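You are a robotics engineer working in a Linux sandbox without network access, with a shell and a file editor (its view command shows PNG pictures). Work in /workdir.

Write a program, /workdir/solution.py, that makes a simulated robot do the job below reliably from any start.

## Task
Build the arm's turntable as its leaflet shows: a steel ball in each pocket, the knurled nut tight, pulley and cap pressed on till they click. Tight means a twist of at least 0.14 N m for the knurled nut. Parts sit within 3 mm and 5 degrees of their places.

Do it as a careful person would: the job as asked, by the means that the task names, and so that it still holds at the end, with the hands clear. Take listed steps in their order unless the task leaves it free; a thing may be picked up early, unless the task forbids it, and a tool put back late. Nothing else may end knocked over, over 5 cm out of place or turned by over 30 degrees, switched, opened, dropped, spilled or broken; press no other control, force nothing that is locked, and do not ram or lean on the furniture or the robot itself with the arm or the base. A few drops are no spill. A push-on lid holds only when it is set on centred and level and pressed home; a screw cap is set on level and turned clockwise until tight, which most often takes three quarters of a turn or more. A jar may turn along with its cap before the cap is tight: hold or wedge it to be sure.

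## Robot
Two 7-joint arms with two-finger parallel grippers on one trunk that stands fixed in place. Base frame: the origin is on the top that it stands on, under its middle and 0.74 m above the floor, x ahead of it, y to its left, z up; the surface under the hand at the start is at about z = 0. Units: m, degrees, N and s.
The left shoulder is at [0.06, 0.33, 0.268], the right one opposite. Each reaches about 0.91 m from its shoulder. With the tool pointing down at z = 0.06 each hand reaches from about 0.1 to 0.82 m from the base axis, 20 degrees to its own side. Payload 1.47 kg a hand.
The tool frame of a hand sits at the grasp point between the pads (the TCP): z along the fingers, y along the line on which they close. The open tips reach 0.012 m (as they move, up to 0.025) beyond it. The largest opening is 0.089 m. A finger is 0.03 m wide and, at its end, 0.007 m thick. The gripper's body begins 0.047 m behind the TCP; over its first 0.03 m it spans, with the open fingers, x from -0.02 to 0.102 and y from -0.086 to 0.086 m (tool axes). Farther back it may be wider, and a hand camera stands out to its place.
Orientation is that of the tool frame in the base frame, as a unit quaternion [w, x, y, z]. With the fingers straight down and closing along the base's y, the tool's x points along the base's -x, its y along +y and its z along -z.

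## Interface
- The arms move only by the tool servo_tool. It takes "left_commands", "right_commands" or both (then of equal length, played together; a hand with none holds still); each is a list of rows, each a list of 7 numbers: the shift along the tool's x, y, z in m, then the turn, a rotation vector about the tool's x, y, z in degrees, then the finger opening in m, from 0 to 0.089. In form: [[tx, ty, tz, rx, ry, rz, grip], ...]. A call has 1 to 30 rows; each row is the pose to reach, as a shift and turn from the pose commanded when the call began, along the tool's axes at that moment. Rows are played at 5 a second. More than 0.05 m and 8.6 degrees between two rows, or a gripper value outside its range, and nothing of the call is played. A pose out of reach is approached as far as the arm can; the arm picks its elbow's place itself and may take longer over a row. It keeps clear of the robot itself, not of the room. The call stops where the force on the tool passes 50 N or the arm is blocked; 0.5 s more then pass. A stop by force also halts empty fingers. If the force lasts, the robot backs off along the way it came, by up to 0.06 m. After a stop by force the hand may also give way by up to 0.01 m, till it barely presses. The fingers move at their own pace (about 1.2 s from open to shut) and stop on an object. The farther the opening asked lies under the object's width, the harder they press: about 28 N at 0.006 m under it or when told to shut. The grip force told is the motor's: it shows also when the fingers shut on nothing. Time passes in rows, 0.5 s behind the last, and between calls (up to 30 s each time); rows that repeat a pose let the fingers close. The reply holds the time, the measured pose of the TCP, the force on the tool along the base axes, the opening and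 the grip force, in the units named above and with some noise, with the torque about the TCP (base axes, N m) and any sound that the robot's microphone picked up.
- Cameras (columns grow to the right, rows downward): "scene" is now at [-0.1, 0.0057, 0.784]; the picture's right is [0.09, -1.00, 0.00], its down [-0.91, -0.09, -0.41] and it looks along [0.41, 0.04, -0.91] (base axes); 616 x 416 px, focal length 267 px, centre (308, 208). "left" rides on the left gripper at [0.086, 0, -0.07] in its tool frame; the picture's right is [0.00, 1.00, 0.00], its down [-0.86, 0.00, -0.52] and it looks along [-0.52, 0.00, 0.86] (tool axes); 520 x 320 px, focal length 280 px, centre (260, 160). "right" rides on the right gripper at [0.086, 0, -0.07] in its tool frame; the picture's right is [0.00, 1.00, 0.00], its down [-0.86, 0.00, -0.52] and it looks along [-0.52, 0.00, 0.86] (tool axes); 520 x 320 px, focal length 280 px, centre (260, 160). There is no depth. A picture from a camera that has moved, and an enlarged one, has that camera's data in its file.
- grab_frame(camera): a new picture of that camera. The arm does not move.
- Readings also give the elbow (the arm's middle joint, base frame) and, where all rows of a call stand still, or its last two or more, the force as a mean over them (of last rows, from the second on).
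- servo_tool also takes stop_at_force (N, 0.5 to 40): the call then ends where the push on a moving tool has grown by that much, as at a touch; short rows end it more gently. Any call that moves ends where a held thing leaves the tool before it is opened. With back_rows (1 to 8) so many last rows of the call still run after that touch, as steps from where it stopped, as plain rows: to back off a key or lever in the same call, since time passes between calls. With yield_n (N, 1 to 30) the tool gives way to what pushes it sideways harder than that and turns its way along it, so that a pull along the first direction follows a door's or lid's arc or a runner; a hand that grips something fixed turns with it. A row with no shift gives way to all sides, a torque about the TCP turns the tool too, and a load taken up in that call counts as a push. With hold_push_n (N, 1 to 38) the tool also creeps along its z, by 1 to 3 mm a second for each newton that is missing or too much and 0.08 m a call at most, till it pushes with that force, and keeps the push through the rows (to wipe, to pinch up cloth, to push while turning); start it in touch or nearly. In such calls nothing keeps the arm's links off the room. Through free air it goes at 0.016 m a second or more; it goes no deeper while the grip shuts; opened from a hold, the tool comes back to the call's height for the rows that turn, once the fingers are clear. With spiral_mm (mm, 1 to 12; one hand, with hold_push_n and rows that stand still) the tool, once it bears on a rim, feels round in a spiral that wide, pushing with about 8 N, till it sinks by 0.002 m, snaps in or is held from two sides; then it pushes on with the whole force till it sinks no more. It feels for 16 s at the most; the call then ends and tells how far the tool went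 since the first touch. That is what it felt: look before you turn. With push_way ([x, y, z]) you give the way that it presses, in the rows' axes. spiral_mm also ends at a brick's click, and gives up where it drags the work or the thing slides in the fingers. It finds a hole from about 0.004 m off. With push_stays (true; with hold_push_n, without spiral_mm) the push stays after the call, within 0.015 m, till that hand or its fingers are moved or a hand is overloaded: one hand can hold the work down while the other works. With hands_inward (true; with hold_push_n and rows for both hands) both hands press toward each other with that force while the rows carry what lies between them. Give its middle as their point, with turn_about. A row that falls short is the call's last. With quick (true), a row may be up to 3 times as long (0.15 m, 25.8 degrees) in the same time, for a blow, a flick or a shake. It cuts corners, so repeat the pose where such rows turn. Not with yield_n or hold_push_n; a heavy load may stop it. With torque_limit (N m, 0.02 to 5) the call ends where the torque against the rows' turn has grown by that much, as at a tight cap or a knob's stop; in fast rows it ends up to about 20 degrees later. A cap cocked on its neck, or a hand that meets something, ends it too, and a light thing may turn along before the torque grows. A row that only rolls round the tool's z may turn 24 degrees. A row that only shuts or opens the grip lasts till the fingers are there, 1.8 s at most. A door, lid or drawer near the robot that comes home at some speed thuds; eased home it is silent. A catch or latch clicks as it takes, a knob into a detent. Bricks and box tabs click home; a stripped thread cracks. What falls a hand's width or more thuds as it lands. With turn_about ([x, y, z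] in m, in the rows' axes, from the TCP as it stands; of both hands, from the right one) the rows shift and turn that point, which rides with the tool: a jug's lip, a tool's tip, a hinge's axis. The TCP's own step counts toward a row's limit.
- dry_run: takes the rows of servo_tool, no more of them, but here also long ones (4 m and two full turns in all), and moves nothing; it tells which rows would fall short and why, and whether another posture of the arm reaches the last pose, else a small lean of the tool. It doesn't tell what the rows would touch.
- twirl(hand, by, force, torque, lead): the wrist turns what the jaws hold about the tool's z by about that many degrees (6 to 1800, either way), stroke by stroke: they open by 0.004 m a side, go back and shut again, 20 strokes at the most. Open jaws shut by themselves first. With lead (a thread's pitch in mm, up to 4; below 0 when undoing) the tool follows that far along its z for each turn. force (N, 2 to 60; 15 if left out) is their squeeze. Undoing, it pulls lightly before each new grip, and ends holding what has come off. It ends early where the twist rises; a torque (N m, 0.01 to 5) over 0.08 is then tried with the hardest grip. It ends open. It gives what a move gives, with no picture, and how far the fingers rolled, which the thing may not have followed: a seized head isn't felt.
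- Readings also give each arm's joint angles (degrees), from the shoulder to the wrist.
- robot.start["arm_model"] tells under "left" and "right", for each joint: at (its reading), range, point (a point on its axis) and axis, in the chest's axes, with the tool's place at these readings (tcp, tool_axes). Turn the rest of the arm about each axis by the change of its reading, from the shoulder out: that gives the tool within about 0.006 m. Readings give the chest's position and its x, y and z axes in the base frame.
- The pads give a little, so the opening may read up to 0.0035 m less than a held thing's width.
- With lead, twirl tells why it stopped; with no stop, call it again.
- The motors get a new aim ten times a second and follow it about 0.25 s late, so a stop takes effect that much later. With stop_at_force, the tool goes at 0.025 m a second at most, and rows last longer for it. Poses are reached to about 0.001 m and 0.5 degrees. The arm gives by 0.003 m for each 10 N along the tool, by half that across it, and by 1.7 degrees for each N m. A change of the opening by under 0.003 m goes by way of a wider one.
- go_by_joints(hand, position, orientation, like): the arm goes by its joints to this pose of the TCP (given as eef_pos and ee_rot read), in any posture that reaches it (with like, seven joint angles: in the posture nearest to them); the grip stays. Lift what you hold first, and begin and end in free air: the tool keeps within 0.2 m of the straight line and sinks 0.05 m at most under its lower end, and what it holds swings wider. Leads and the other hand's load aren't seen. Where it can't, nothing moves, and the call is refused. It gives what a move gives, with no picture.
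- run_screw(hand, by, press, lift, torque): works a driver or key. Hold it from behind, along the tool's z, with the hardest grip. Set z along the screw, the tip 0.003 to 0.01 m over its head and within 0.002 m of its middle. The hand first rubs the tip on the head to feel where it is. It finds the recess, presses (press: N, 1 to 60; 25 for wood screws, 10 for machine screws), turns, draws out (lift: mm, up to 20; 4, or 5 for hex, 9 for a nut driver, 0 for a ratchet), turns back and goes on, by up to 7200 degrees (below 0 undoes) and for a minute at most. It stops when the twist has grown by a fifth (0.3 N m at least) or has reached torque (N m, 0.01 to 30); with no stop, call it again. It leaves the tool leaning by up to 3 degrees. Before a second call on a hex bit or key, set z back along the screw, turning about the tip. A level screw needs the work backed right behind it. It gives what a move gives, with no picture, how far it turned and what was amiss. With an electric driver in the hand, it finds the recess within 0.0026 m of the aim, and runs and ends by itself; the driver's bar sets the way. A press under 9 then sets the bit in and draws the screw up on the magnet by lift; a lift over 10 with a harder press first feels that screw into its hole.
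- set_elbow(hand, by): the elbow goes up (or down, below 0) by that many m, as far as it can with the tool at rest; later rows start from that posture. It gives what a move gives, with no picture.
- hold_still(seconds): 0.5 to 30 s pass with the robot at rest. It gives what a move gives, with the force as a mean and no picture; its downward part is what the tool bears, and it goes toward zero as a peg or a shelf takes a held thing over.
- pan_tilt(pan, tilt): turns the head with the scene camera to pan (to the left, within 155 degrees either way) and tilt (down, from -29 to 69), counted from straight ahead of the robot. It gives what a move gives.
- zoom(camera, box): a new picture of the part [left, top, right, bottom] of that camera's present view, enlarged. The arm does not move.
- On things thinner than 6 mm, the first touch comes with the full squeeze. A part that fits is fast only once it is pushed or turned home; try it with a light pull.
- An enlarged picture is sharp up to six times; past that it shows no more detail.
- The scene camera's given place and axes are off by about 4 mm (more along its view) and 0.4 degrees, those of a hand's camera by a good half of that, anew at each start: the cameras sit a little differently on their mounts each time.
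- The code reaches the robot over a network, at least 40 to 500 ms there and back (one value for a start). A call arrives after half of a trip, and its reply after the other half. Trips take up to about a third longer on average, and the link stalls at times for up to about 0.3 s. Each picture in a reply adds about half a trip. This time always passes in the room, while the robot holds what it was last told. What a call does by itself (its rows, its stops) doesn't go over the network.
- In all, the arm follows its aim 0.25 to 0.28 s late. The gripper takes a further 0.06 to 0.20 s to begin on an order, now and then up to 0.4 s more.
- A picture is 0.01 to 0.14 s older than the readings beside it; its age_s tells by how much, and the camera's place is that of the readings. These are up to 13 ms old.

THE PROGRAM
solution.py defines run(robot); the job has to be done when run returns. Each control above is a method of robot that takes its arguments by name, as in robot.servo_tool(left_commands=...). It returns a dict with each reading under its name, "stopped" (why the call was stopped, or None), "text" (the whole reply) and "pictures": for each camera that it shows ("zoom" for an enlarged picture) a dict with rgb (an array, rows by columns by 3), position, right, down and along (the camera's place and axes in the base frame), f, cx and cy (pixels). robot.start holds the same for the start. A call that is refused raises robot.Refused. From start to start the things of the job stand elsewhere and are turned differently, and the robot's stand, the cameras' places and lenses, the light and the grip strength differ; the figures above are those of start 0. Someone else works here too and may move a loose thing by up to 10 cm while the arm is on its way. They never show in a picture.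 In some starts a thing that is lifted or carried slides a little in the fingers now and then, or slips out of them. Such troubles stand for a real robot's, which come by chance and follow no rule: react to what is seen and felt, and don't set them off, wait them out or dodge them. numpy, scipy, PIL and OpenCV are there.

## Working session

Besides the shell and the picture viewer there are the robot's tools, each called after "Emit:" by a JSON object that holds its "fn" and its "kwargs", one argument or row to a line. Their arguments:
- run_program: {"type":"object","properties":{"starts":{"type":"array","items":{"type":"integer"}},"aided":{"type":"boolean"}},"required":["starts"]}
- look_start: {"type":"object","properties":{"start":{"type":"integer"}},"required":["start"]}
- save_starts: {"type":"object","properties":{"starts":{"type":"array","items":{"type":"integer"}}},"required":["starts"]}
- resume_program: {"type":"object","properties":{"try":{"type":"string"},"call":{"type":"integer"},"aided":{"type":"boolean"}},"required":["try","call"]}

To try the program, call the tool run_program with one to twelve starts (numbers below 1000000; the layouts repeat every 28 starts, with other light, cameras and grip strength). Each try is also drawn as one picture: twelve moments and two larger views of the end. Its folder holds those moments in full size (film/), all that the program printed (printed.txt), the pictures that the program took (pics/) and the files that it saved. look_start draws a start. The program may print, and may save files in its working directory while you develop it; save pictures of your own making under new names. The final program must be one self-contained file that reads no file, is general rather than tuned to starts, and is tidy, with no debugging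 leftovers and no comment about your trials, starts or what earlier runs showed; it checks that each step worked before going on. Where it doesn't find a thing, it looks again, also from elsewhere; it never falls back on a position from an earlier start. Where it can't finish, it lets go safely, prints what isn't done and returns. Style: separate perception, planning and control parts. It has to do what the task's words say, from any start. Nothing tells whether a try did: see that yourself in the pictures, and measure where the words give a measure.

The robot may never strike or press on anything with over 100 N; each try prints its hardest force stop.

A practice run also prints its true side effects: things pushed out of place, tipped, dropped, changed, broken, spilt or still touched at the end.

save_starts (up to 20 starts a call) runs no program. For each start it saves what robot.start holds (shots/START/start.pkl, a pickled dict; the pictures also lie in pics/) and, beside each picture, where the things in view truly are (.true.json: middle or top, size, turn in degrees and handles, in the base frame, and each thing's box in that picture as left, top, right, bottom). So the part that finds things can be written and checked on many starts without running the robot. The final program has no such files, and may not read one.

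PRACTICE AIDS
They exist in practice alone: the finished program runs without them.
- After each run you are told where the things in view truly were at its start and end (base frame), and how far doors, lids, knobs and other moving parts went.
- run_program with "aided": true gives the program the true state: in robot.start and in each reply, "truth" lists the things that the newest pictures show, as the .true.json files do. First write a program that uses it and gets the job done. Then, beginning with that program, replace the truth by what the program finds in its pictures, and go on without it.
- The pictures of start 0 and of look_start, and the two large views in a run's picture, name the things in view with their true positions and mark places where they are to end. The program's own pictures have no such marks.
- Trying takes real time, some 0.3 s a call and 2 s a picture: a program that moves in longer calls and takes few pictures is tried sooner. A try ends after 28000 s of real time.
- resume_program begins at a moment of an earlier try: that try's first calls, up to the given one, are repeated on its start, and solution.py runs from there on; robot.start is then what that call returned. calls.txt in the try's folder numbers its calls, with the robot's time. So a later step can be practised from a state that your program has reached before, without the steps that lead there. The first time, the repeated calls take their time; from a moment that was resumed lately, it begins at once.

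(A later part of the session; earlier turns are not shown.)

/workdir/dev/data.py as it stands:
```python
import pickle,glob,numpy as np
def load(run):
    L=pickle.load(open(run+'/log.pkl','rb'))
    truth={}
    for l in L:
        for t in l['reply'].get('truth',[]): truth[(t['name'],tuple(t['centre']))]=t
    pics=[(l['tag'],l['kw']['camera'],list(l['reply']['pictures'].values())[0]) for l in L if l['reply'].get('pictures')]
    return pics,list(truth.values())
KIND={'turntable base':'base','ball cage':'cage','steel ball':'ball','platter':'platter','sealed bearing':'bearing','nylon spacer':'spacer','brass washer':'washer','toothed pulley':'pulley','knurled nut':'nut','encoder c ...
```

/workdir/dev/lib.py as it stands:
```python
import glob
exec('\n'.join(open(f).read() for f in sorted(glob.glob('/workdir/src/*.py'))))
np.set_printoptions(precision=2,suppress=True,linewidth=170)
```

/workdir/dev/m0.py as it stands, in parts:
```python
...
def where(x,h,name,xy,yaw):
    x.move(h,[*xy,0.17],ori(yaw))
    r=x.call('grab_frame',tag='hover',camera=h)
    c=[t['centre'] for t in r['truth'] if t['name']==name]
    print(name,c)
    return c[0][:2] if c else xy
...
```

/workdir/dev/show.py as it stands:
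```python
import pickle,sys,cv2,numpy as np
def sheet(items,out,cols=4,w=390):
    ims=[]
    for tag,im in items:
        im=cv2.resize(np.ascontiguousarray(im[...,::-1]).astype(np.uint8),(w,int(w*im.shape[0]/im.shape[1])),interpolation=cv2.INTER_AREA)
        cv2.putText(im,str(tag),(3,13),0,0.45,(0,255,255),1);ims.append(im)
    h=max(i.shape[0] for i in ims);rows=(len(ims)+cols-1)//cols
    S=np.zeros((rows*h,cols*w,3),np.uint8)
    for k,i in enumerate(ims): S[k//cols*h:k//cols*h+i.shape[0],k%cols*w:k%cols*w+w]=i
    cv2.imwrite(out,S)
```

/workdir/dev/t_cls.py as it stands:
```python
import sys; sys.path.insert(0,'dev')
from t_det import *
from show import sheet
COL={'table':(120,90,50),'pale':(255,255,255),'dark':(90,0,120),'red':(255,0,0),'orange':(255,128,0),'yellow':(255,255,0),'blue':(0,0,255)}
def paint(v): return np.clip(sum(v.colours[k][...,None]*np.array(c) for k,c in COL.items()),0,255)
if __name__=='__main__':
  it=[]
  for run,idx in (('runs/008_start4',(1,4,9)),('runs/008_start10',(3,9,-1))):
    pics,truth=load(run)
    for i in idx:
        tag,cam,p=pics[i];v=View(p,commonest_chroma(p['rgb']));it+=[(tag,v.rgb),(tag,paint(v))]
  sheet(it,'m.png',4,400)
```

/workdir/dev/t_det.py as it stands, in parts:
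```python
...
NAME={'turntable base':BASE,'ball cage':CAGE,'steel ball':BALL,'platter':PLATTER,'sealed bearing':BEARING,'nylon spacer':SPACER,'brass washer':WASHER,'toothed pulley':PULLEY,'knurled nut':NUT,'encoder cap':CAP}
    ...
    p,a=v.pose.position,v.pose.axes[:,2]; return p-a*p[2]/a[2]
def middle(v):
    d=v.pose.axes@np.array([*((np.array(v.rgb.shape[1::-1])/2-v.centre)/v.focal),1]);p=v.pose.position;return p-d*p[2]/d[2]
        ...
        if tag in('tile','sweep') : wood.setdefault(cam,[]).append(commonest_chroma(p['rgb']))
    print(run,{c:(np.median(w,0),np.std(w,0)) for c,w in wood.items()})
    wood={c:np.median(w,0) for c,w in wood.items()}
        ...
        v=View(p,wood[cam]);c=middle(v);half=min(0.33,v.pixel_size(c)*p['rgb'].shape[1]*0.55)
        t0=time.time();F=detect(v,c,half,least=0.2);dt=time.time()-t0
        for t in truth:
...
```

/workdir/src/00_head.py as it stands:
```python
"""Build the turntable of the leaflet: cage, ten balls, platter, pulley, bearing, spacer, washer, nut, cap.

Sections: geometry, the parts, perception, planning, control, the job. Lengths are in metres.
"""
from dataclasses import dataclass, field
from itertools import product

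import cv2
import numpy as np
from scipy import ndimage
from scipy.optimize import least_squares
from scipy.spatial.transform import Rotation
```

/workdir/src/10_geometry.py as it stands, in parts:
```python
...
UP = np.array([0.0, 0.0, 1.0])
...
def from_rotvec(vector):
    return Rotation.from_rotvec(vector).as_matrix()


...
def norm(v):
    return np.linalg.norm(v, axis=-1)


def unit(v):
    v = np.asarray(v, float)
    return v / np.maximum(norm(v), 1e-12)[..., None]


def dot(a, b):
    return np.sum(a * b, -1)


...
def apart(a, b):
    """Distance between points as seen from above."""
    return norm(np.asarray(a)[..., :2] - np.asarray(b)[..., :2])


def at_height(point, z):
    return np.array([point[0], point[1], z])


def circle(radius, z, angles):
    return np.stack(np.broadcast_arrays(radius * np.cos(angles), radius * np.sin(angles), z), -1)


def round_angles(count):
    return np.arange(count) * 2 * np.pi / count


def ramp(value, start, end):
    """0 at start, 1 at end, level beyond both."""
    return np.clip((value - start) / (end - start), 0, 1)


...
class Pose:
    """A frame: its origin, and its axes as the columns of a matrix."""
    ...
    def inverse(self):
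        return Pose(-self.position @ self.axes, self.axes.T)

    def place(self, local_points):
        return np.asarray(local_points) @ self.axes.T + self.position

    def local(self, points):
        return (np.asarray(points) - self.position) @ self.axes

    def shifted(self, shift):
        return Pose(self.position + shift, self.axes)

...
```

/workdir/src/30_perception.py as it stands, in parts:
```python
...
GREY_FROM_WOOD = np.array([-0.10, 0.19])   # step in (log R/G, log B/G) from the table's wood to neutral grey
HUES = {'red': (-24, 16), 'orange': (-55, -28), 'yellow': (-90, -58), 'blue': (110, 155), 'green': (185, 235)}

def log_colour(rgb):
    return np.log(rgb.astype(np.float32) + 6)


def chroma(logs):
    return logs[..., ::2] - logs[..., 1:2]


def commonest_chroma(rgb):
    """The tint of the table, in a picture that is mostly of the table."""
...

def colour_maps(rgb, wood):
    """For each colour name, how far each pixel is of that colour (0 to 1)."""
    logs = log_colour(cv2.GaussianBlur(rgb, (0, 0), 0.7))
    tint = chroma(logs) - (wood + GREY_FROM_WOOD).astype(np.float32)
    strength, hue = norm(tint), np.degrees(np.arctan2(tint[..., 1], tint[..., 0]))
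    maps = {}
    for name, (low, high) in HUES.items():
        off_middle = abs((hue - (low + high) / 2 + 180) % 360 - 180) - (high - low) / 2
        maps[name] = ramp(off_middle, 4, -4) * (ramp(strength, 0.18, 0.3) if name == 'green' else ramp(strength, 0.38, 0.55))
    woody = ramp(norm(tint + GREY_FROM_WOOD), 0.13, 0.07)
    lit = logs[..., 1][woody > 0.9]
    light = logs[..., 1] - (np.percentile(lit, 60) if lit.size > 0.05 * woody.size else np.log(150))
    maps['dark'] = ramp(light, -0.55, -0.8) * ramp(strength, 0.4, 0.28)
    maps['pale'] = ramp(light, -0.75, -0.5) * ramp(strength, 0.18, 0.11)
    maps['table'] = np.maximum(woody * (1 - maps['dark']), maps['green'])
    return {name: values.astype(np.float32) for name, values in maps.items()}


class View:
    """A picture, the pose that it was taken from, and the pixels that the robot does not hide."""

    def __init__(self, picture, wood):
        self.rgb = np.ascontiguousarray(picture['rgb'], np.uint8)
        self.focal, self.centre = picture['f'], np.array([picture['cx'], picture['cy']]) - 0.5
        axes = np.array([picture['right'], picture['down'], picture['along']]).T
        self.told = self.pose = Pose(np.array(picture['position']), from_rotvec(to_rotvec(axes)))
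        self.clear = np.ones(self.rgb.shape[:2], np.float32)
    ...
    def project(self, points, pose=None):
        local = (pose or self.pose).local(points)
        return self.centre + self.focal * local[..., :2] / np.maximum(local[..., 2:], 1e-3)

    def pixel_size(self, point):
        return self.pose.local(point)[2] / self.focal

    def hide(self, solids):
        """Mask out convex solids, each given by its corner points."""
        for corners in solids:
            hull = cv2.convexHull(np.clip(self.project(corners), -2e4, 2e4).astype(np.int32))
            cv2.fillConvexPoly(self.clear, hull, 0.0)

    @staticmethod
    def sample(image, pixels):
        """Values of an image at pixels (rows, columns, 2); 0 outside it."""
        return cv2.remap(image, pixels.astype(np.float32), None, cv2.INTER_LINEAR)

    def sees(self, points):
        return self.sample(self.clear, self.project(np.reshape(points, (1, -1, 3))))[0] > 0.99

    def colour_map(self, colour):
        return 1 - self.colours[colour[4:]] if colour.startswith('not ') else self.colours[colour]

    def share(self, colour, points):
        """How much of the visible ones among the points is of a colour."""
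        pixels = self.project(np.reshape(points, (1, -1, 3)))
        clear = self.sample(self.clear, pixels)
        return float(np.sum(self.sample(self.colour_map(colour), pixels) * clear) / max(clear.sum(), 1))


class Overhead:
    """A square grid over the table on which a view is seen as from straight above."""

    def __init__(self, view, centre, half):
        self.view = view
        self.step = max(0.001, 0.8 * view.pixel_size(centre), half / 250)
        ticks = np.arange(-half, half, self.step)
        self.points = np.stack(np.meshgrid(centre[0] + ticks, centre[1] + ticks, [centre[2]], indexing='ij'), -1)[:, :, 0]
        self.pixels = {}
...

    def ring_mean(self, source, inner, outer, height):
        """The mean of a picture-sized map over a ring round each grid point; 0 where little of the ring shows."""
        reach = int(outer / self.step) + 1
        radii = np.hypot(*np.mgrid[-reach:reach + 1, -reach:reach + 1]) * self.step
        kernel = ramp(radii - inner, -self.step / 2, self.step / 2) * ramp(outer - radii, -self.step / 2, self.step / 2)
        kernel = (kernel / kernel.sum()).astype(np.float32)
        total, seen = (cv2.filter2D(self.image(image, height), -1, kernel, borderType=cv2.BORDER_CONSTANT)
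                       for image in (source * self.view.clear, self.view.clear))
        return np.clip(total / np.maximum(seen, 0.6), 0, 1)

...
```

View /workdir/m.png

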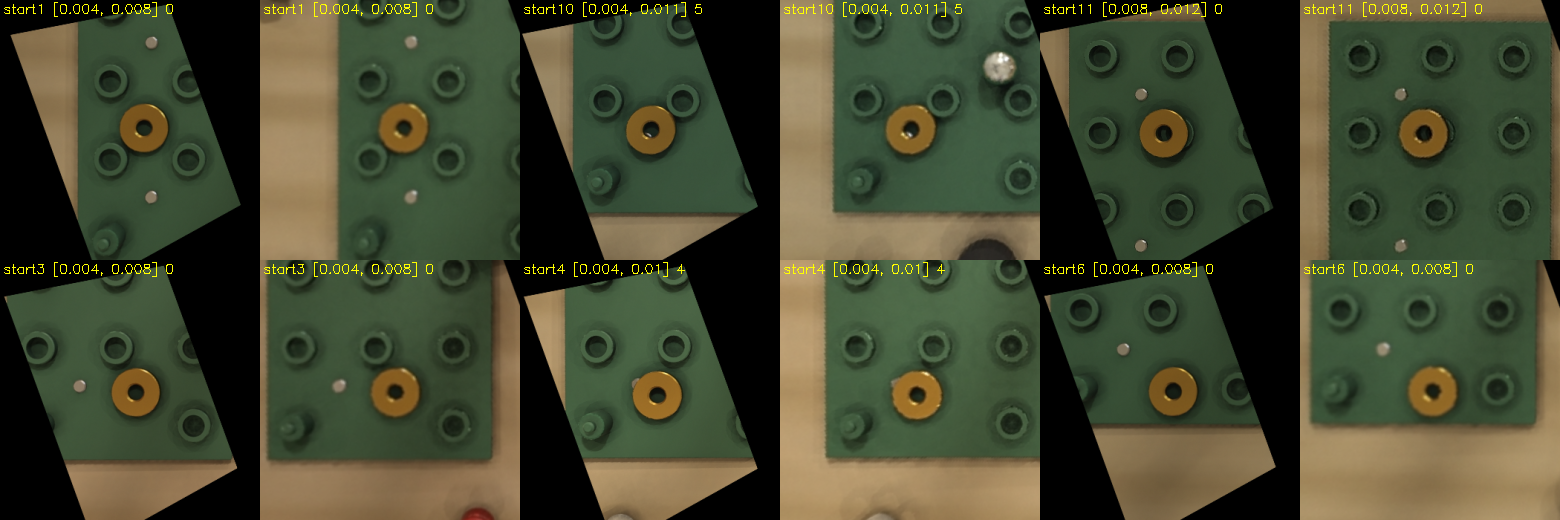

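```bash
cd /workdir/src && cat > 20_parts.py <<'E'


# ---------------------------------------------------------------- the parts

def mm(*rows):
    return np.array(rows) / 1000


@dataclass(frozen=True, eq=False)
class Part:
    """A round part; heights count from its foot. A ring is (inner radius, outer radius, height) in mm."""
    name: str
    body: np.ndarray      # rows of radius, top: the cylinders that enclose it
    edges: np.ndarray     # rows of radius, height at the far side, height at the near side: its outline
    patches: tuple        # its look from above: pairs of a colour and a ring
    contrast: tuple = ()  # a ring, another ring, and by how much the first is lighter (log ratio)
    width: float = 0.0    # between the fingers
    tips: float = 0.0     # height of the fingertips that grip it
    seat: float = 0.0     # height of its foot on the finished turntable

    @property
    def radius(self):
        return self.body[0, 0]

    @property
    def height(self):
        return self.body[-1, 1]


BASE = Part('base', mm((70, 16), (18, 24), (8.5, 57), (5.8, 92)), mm((46.8, 16, 16), (57.2, 16, 16)),
            (('pale', (48, 56, 16)), ('dark', (59, 68, 16)), ('dark', (28, 45, 16))))
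CAGE = Part('ball cage', mm((69.5, 7), (22, 17)), mm((69.5, 6.5, 0.5)),
            (('orange', (64, 68, 7)), ('orange', (26, 40, 7)), ('not orange', (72, 78, 4))),
            width=0.044, tips=0.0095, seat=0.016)
BALL = Part('steel ball', mm((9.5, 14), (8.3, 17), (5.8, 19)), mm((9.5, 9.5, 9.5)),
            (('pale', (0, 5, 14)), ('table', (12, 18, 9))), ((0, 4, 14), (7, 9, 13), 0.0),
            width=0.019, tips=0.005, seat=0.016)
PLATTER = Part('platter', mm((68, 8), (22, 28)), mm((68, 7.5, 0.5)),
               (('blue', (58, 66, 8)), ('blue', (26, 50, 8)), ('not blue', (71, 77, 4))),
               width=0.044, tips=0.012, seat=0.035)
PULLEY = Part('pulley', mm((29.5, 14)), mm((28.5, 14, 14), (23.7, 14, 14), (22.4, 0.5, 13)),
              (('pale', (24, 28, 14)), ('table', (0, 14, 7)), ('table', (34, 41, 7))),
              width=0.059, tips=0.005, seat=0.043)
BEARING = Part('bearing', mm((16, 10)), mm((12.6, 9.3, 9.3), (8.8, 9.3, 9.3)),
               (('red', (9.7, 11.7, 9.3)), ('not red', (0, 7, 9.3)), ('not red', (14, 17, 9.3)), ('table', (19, 25, 5))),
               width=0.032, tips=0.0045, seat=0.057)
SPACER = Part('spacer', mm((9.5, 13)), mm((9.5, 12.5, 0.5), (7.2, 13, 13)),
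              (('pale', (7, 9, 13)), ('table', (13, 19, 7))), ((7, 9, 13), (2.5, 5, 13), 0.35),
              width=0.019, tips=0.005, seat=0.067)
WASHER = Part('washer', mm((13, 4)), mm((13, 3.5, 0.5), (4.3, 0.5, 3.3)),
              (('yellow', (6, 12, 4)), ('not yellow', (15, 18, 2)), ('table', (16, 22, 2))),
              width=0.026, tips=0.0, seat=0.080)
NUT = Part('knurled nut', mm((17, 14), (5, 22)), mm((17, 13, 1), (4.2, 22, 22)),
           (('dark', (10, 16, 14)), ('table', (22, 28, 7))), ((0, 3, 22), (10, 16, 14), 0.5),
           width=0.034, tips=0.005, seat=0.0845)
CAP = Part('encoder cap', mm((10, 14)), mm((10, 13, 0.5), (4, 14, 14)),
           (('red', (5.5, 9, 14)), ('not red', (14, 18, 7)), ('table', (14, 20, 7))),
           width=0.020, tips=0.005, seat=0.0985)
TRAY_RING = Part('tray ring', mm((9, 8)), mm((9, 8, 4)),
                 (('green', (0, 9, 8)),), ((6.3, 8.3, 8), (0, 5, 8), 0.17))
ORDER = (CAGE, BALL, PLATTER, PULLEY, BEARING, SPACER, WASHER, NUT, CAP)

POCKETS = 10
POCKET_CIRCLE = 0.052
THREAD_PITCH_MM = 1.25
E
python3 - <<'E'
s=open('30_perception.py').read()
a=s.index("def colour_maps");b=s.index("class View")
s=s[:a]+'''def colour_maps(rgb, wood):
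    """For each colour name, how far each pixel is of that colour (0 to 1); under 'light', its log brightness."""
    logs = log_colour(cv2.GaussianBlur(rgb, (0, 0), 0.7))
    tint = chroma(logs) - (wood + GREY_FROM_WOOD).astype(np.float32)
    strength, hue = norm(tint), np.degrees(np.arctan2(tint[..., 1], tint[..., 0]))
    greyness = 1 + tint @ GREY_FROM_WOOD / (GREY_FROM_WOOD @ GREY_FROM_WOOD)
    maps = {}
    for name, (low, high, least) in HUES.items():
        beside = abs((hue - (low + high) / 2 + 180) % 360 - 180) - (high - low) / 2
        maps[name] = ramp(beside, 4, -4) * ramp(strength, least, 1.45 * least)
    woody = ramp(norm(tint + GREY_FROM_WOOD), 0.15, 0.1)
    lit = logs[..., 1][woody > 0.9]
    maps['light'] = logs[..., 1] - (np.percentile(lit, 60) if lit.size > 0.05 * woody.size else np.log(150))
    maps['dark'] = ramp(maps['light'], -0.55, -0.8) * ramp(strength, 0.4, 0.28)
    maps['pale'] = ramp(maps['light'], -0.75, -0.5) * ramp(greyness, 0.42, 0.66) * ramp(strength, 0.24, 0.16)
    maps['table'] = np.maximum(woody * ramp(maps['light'], -1.1, -0.8), maps['green'])
    return {name: values.astype(np.float32) for name, values in maps.items()}


'''+s[b:]
s=s.replace("HUES = {'red': (-24, 16), 'orange': (-55, -28), 'yellow': (-90, -58), 'blue': (110, 155), 'green': (185, 235)}",
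"HUES = {'red': (-24, 16, 0.38), 'orange': (-55, -28, 0.38), 'yellow': (-90, -58, 0.38),\n        'blue': (110, 155, 0.38), 'green': (185, 235, 0.18)}   # range of hue, least strength")
a=s.index("    def hide(");b=s.index("    @staticmethod")
s=s[:a]+'''    def without(self, solids):
        """This view with convex solids masked out, each given by its corner points."""
        view = copy(self)
        view.clear = self.clear.copy()
        for corners in solids:
            ahead = corners[self.pose.local(corners)[:, 2] > 0.01]
            if len(ahead):
                cv2.fillConvexPoly(view.clear, cv2.convexHull(self.project(ahead).astype(np.int32)), 0.0)
        return view

'''+s[b:]
a=s.index("    def share(");b=s.index("class Overhead")
s=s[:a]+'''    def mean(self, colour, points):
        """The mean of a colour map over those of the points that show."""
        pixels = self.project(np.reshape(points, (1, -1, 3)))
        clear = self.sample(self.clear, pixels)
        return float(np.sum(self.sample(self.colour_map(colour), pixels) * clear) / max(clear.sum(), 1))


'''+s[b:]
a=s.index("    def ring_mean(")
s=s[:a]+'''    def ring_mean(self, colour, ring):
        """The mean of a colour map over a ring round each grid point; it fades where little of the ring shows."""
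        inner, outer, height = mm(*ring)
        reach = int(outer / self.step) + 1
        radii = np.hypot(*np.mgrid[-reach:reach + 1, -reach:reach + 1])
        kernel = ramp(radii - inner / self.step, -0.5, 0.5) * ramp(outer / self.step - radii, -0.5, 0.5)
        kernel = (kernel / kernel.sum()).astype(np.float32)
        total, seen = (cv2.filter2D(self.image(image, height), -1, kernel, borderType=cv2.BORDER_CONSTANT)
                       for image in (self.view.colour_map(colour) * self.view.clear, self.view.clear))
        return total / np.maximum(seen, 0.55)

    def likeness(self, part):
        """How much each grid point looks like the foot of a part (0 to 1)."""
        score = 1.0
        for colour, ring in part.patches:
            mean = self.ring_mean(colour, ring)
            score = score * (0.8 * ramp(mean, 0.35, 0.7 if colour == 'table' else 0.85) + 0.2 * np.clip(mean, 0, 1))
        if part.contrast:
            lighter, darker, by = part.contrast
            excess = self.ring_mean('light', lighter) - self.ring_mean('light', darker) - by
            score = score * (0.9 * ramp(excess, -0.12, 0.05) + 0.1 * ramp(excess, 0, 0.6))
        return score.astype(np.float32)


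@dataclass(eq=False)
class Thing:
    """A part found lying somewhere."""
    part: Part
    foot: np.ndarray
    score: float
    failed_yaws: list = field(default_factory=list)


def detect(view, centre, half, parts, least=0.55):
    """The parts that a view shows standing in a square round centre, at its height."""
    overhead, peaks, things = Overhead(view, centre, half + max(part.radius for part in parts) + 0.01), [], []
    for part in parts:
        score = overhead.likeness(part)
        smooth = cv2.GaussianBlur(score, (0, 0), max(0.6, 0.001 / overhead.step))
        highest = ndimage.maximum_filter(smooth, 2 * int(part.radius / overhead.step) + 1)
        peaks += [Thing(part, overhead.points[i, j].copy(), float(score[i, j]))
                  for i, j in np.argwhere((smooth >= highest) & (score > least))]
    for peak in sorted(peaks, key=lambda thing: -thing.score - 10 * thing.part.radius):
        if all(apart(peak.foot, other.foot) > 0.75 * (peak.part.radius + other.part.radius)
               or (peak.part is TRAY_RING) != (other.part is TRAY_RING) for other in things):
            things.append(peak)
    return [thing for thing in things if np.all(abs(thing.foot - centre) <= half)]


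class Outline:
    """The edges of a part at a guessed pose, and how sharp the picture is across each of their points."""

    def __init__(self, view, part, pose, reach):
        eye = pose.local(view.pose.position)
        if part is BALL:
            pose = self.facing(pose.place([0, 0, part.radius]), view.pose.position, part.radius)
        angles = round_angles(96)
        rings = [(radius, np.where(circle(1, 0, angles) @ eye > radius, near, far)) for radius, far, near in part.edges]
        self.points, beside = (pose.place(np.concatenate([circle(radius, z, angles + step) for radius, z in rings]))
                               for step in (0, 1e-3))
        self.pixels = view.project(self.points)
        self.across = unit(view.project(beside) - self.pixels)[:, ::-1] * [1, -1]
        self.pixel = view.pixel_size(pose.position)
        self.offsets = np.arange(-int(2.4 * reach / self.pixel) - 12, int(2.4 * reach / self.pixel) + 13) / 2
        lines = self.pixels[:, None] + self.across[:, None] * self.offsets[:, None]
        self.shown = ndimage.minimum_filter1d(view.sample(view.clear, lines), 9, axis=1) > 0.99
        self.change = norm(ndimage.gaussian_filter1d(view.sample(view.logs, lines), 1.5, axis=1, order=1)) * 2

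    @staticmethod
    def facing(centre, eye, radius):
        """The pose in which a ball's equator is its outline."""
        sight = unit(eye - centre)
        side = unit(np.cross([1.0, 0.0, 0.0], sight))
        return Pose(centre - radius * sight, np.stack([np.cross(side, sight), side, sight], 1))

    def sharpness(self):
        """Edge strength (0 to 1) along each line across the outline, less that of the surroundings."""
        strength = self.change / (self.change + 0.04)
        narrow, wide = (ndimage.gaussian_filter1d(strength, max(2 * width / self.pixel, least), axis=1)
                        for width, least in ((0.0002, 0.7), (0.001, 6)))
        return (narrow - wide) * self.shown

    def strongest(self):
        """The points that show a clear edge nearby: their places, the edges' pixels, and the ways across."""
        change = self.change * self.shown * np.exp(-0.5 * (self.offsets / 3) ** 2)
        rows, best = np.arange(len(change)), change[:, 1:-1].argmax(1) + 1
        before, peak, after = (self.change[rows, best + k] for k in (-1, 0, 1))
        offset = self.offsets[best] + np.clip((before - after) / (2 * (before - 2 * peak + after) - 1e-9), -1, 1) / 2
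        clear = self.shown[rows, best] & (change[rows, best] > 0.5 * np.median(peak))
        return self.points[clear], (self.pixels + self.across * offset[:, None])[clear], self.across[clear]


def fit(view, part, pose, reach):
    """Slide a part's outline sideways onto the picture's edges: the best pose, and how well it agrees (0 to about 1)."""
    for span in (reach, max(reach / 6, 0.0004)):
        outline = Outline(view, part, pose, max(span, 0.002))
        ticks = np.linspace(-span, span, 31)
        shifts = np.stack(np.meshgrid(ticks, ticks), -1).reshape(-1, 2)
        gains = np.stack([dot(view.project(outline.points + 1e-4 * axis) - outline.pixels, outline.across) / 1e-4
                          for axis in pose.axes.T[:2]])
        columns = 2 * (shifts @ gains - outline.offsets[0])
        rows = np.broadcast_to(np.arange(len(outline.points)), columns.shape)
        scores = view.sample(outline.sharpness().astype(np.float32), np.stack([columns, rows], -1)).sum(1)
        pose = pose.shifted(pose.axes[:, :2] @ shifts[scores.argmax()])
    shown = outline.shown[:, len(outline.offsets) // 2]
    return pose, float(4 * scores.max() / max(shown.sum(), 0.4 * len(shown)))


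def triangulate(part, sightings, guess):
    """The foot of a part from (camera position, fitted foot) pairs, held weakly to a guessed height."""
    lift = 0.5 * part.height * UP
    matrix, vector = 1e-3 * np.outer(UP, UP), 1e-3 * (guess[2] + lift[2]) * UP
    for eye, foot in sightings:
        sight = unit(foot + lift - eye)
        square = np.eye(3) - np.outer(sight, sight)
        matrix, vector = matrix + square, vector + square @ eye
    return np.linalg.solve(matrix, vector) - lift


def calibrate(views, feet):
    """From views of the base's white ring: the camera's error on its mount, the base's foot, and the misfit in pixels."""
    edges = [Outline(view, BASE, Pose(foot), 0.001).strongest() for view, foot in zip(views, feet)]

    def misfits(x):
        error = Pose(x[:3], from_rotvec(x[3:6]))
        return np.concatenate([dot(view.project(points - foot + x[6:], view.told @ error) - pixels, across)
                               for view, foot, (points, pixels, across) in zip(views, feet, edges)])

    def with_priors(x):
        return np.concatenate([misfits(x), x[:3] / 0.003, x[3:6] / 0.006, x[8:] / 0.003])

    start = np.concatenate([np.zeros(6), np.mean(feet, 0)])
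    x = least_squares(with_priors, least_squares(with_priors, start, x_scale=1e-3).x,
                      loss='soft_l1', f_scale=0.5, x_scale=1e-3).x
    return Pose(x[:3], from_rotvec(x[3:6])), x[6:], float(np.median(abs(misfits(x))))
'''
open('30_perception.py','w').write(s)
s=open('00_head.py').read()
s=s.replace("from dataclasses import dataclass, field","from copy import copy\nfrom dataclasses import dataclass, field, replace")
open('00_head.py','w').write(s)
E
cd .. && python3 - <<'E'
s=open('dev/t_det.py').read()
s=s.replace("F=detect(v,c,half,least=0.2)","v=v.without(fingers(v) if cam!='scene' else []);F=detect(v,c,half,(BASE,)+ORDER,least=0.3)")
s=s.replace("def middle(v):","""MOUNT=Pose(np.array([0.0857,0,-0.0695]),np.array([[0,-0.856,-0.517],[1,0,0],[0,-0.517,0.856]]))
def fingers(v,w=0.089):
    T=v.told@MOUNT.inverse();tip=(12.3+np.sqrt(55**2-(w*500-9.035)**2)-42.04)/1000
    return [T.place(np.array(list(product((-.017,.017),(s*(w/2-.001),s*(w/2+.016)),(tip+.002,-.03))))) for s in(1,-1)]
def middle(v):""")
s=s.replace("print(run,{c:","(run,{c:")
open('dev/t_det.py','w').write(s)
E
time python3 dev/t_det.py
```

```text
('ball cage', 'true', 'sweep') 1 [0.83 0.83 0.83 0.83 0.83]
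('ball cage', 'true', 'tile') 4 [0.99 0.99 0.99 0.99 0.99]
('base', 'true', 'sweep') 6 [0.99 0.99 0.99 0.99 1.  ]
('base', 'true', 'tile') 6 [0.98 0.98 0.99 0.99 1.  ]
('bearing', 'true', 'hover') 1 [0.85 0.85 0.85 0.85 0.85]
('bearing', 'true', 'sweep') 5 [0.  0.  0.  0.  0.9]
('bearing', 'true', 'tile') 10 [0.67 0.88 0.97 0.99 1.  ]
     ('encoder cap', 'false', 'none') 17 [0.99 0.99 0.99 0.98] ('start11', 4, (0.5, -0.54))
     ('encoder cap', 'false', 'red fuse') 4 [0.86 0.82 0.73 0.47] ('start1', 4, (0.31, 0.36))
('encoder cap', 'true', 'hover') 3 [0.93 0.93 0.95 0.97 0.99]
('encoder cap', 'true', 'sweep') 4 [0.95 0.96 0.97 0.98 0.99]
('encoder cap', 'true', 'tile') 5 [0.89 0.9  0.91 0.97 0.97]
     ('knurled nut', 'false', 'none') 10 [1. 1. 1. 1.] ('start4', 1, (0.18, -0.21))
     ('knurled nut', 'false', 'toothed pulley') 1 [0.41] ('start11', 5, (0.5, -0.41))
     ('knurled nut', 'false', 'turntable base') 5 [0.84 0.78 0.62 0.61] ('start1', 5, (0.36, -0.01))
('knurled nut', 'true', 'hover') 4 [0.93 0.93 0.93 0.94 1.  ]
('knurled nut', 'true', 'sweep') 6 [0.99 0.99 0.99 1.   1.  ]
('knurled nut', 'true', 'tile') 6 [0.96 0.97 0.98 0.99 1.  ]
('platter', 'true', 'tile') 7 [1. 1. 1. 1. 1.]
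     ('pulley', 'false', 'none') 6 [1.   1.   0.99 0.99] ('start4', 4, (0.47, 0.05))
('pulley', 'true', 'sweep') 3 [0.99 0.99 0.99 0.99 1.  ]
('pulley', 'true', 'tile') 6 [0.99 0.99 0.99 0.99 1.  ]
('spacer', 'true', 'hover') 1 [0.96 0.96 0.96 0.96 0.96]
('spacer', 'true', 'sweep') 10 [0.93 0.95 0.96 0.98 1.  ]
('spacer', 'true', 'tile') 11 [0.   0.93 0.96 0.99 1.  ]
     ('steel ball', 'false', 'blue fuse') 2 [0.49 0.46] ('start3', 4, (0.37, 0.34))
     ('steel ball', 'false', 'none') 504 [0.97 0.94 0.94 0.93] ('start4', 4, (0.54, 0.38))
     ('steel ball', 'false', 'nylon spacer') 4 [0.89 0.88 0.84 0.66] ('start9', 9, (0.44, -0.05))
     ('steel ball', 'false', 'red fuse') 2 [0.84 0.53] ('start1', 2, (0.29, 0.36))
     ('steel ball', 'false', 'sealed bearing') 3 [0.57 0.52 0.46 0.38] ('start1', 5, (0.41, -0.29))
     ('steel ball', 'false', 'toothed pulley') 8 [0.92 0.92 0.92 0.91] ('start1', 3, (0.47, -0.01))
('steel ball', 'true', 'hover') 19 [0.9  0.92 0.93 0.94 1.  ]
('steel ball', 'true', 'sweep') 85 [0.93 0.94 0.95 0.95 1.  ]
('steel ball', 'true', 'tile') 94 [0.   0.46 0.95 0.96 0.99]
     ('washer', 'false', 'none') 1 [0.48] ('start6', 4, (0.26, 0.36))
('washer', 'true', 'hover') 7 [0.99 0.99 1.   1.   1.  ]
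('washer', 'true', 'sweep') 9 [0.97 0.97 0.98 0.99 0.99]
('washer', 'true', 'tile') 9 [0.98 0.98 0.99 0.99 1.  ]
real	2m6.191s
user	2m0.786s
sys	0m7.751s
```

```bash
cd /workdir && cat > dev/t_fp.py <<'E'
import sys; sys.path.insert(0,'dev')
from t_det import *
from t_cls import paint
from show import sheet
import random
it=[]
def crop(v,q,tag,r=0.03):
    u=v.project(q+[0,0,0.008]);k=r/v.pixel_size(q);t=np.linspace(-k,k,80)
    P=np.stack(np.meshgrid(u[0]+t,u[1]+t),-1)
    return tag,np.concatenate([v.sample(v.rgb,P),v.sample(paint(v).astype(np.uint8),P)],1)
if __name__=='__main__':
  miss=[]
  for run in sorted(glob.glob('runs/008_*')):
    pics,truth=load(run); wood={}
    for tag,cam,p in pics:
        if tag in('tile','sweep') : wood.setdefault(cam,[]).append(commonest_chroma(p['rgb']))
    wood={c:np.median(w,0) for c,w in wood.items()}
    for i,(tag,cam,p) in enumerate(pics):
        if tag not in('tile','sweep','hover') or cam not in wood: continue
        v=View(p,wood[cam]);c=middle(v);half=min(0.33,v.pixel_size(c)*p['rgb'].shape[1]*0.55)
        v=v.without(fingers(v) if cam!='scene' else []);F=detect(v,c,half,(BASE,)+ORDER)
        for f in F:
            near=min(truth,key=lambda t:apart(t['centre'],f.foot))
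            if NAME.get(near['name']) is f.part and apart(near['centre'],f.foot)<0.016: continue
            if f.part is not BALL and f.score>0.9: continue
            it.append(crop(v,f.foot,f'{f.part.name[-4:]} {f.score:.2f} {run[14:]}/{i}'))
        for t in truth:
            P=NAME.get(t['name']);q=at_height(t['centre'],0)
            if P and v.sees(q+circle(P.radius+0.012,0,round_angles(8))).all() and abs(q-c)[:2].max()<half-0.02 and not any(f.part is P and apart(f.foot,q)<0.016 for f in F): miss.append(crop(v,q,f'MISS {P.name[-4:]} {run[14:]}/{i}'))
  print(len(it),len(miss));random.seed(1);random.shuffle(it)
  sheet(it[:48]+miss[:24],'m.png',8,160)
E
python3 dev/t_fp.py
```

```text
253 17
```

View /workdir/m.png

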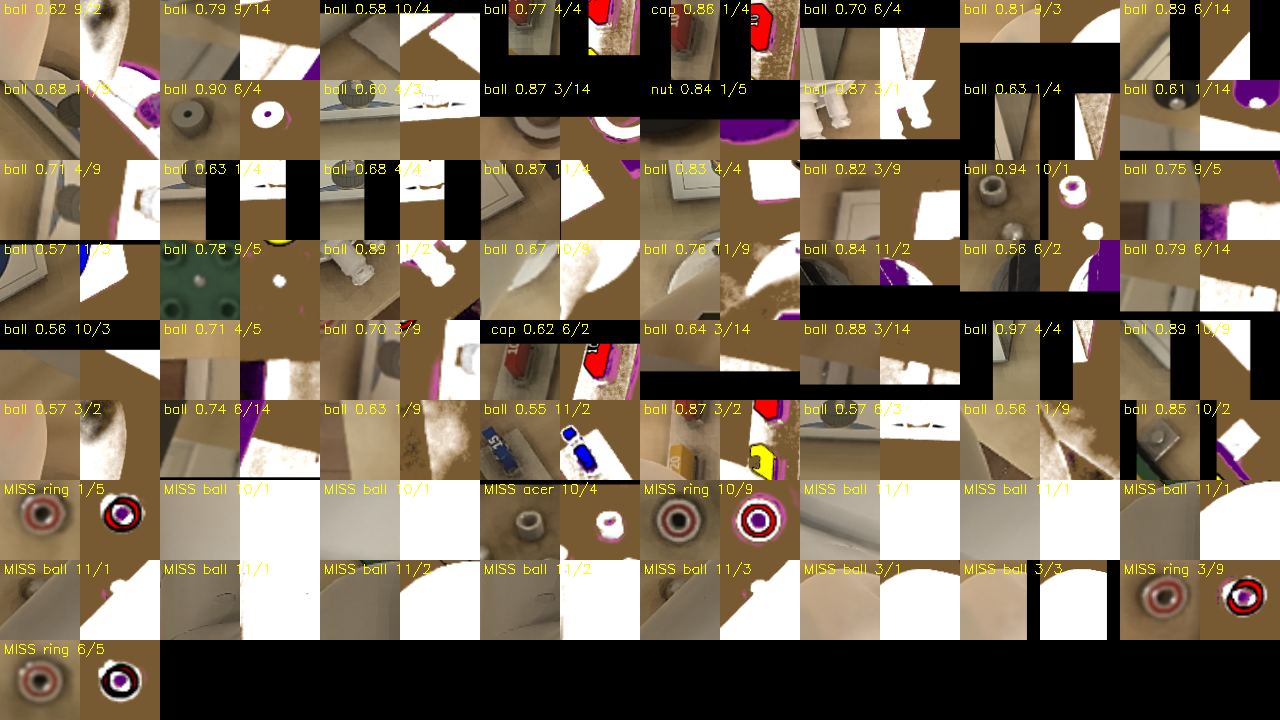

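```bash
cd /workdir && python3 - <<'E'
s=open('src/20_parts.py').read()
s=s.replace("(('pale', (0, 5, 14)), ('table', (12, 18, 9))), ((0, 4, 14), (7, 9, 13), 0.0),",
"(('pale', (3, 5.5, 13)), ('not pale', (10, 13, 10)), ('table', (12, 18, 9))), ((0, 4, 14), (7, 12, 11), 0.1),")
open('src/20_parts.py','w').write(s)
s=open('src/30_perception.py').read()
s=s.replace("'red': (-24, 16, 0.38)","'red': (-27, 16, 0.25)")
s=s.replace('''        score = 1.0
        for colour, ring in part.patches:
            mean = self.ring_mean(colour, ring)
            score = score * (0.8 * ramp(mean, 0.35, 0.7 if colour == 'table' else 0.85) + 0.2 * np.clip(mean, 0, 1))
        if part.contrast:
            lighter, darker, by = part.contrast
            excess = self.ring_mean('light', lighter) - self.ring_mean('light', darker) - by
''','''        score = 1.0
        for colour, ring in part.patches:
            mean, shown = self.ring_mean(colour, ring)
            plenty = ramp(mean, 0.55, 0.9) if colour.startswith('not ') else ramp(mean, 0.35, 0.75)
            score = score * (0.8 * plenty + 0.2 * np.clip(mean, 0, 1)) * ramp(shown, 0.4, 0.85 - 4 * part.radius)
        if part.contrast:
            lighter, darker, by = part.contrast
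            excess = self.ring_mean('light', lighter)[0] - self.ring_mean('light', darker)[0] - by
''')
s=s.replace('"""The mean of a colour map over a ring round each grid point; it fades where little of the ring shows."""','"""The mean of a colour map over a ring round each grid point, and the share of the ring that shows."""')
s=s.replace("return total / np.maximum(seen, 0.55)","return total / np.maximum(seen, 0.05), seen")
open('src/30_perception.py','w').write(s)
E
python3 dev/t_fp.py
```

```text
15 12
```

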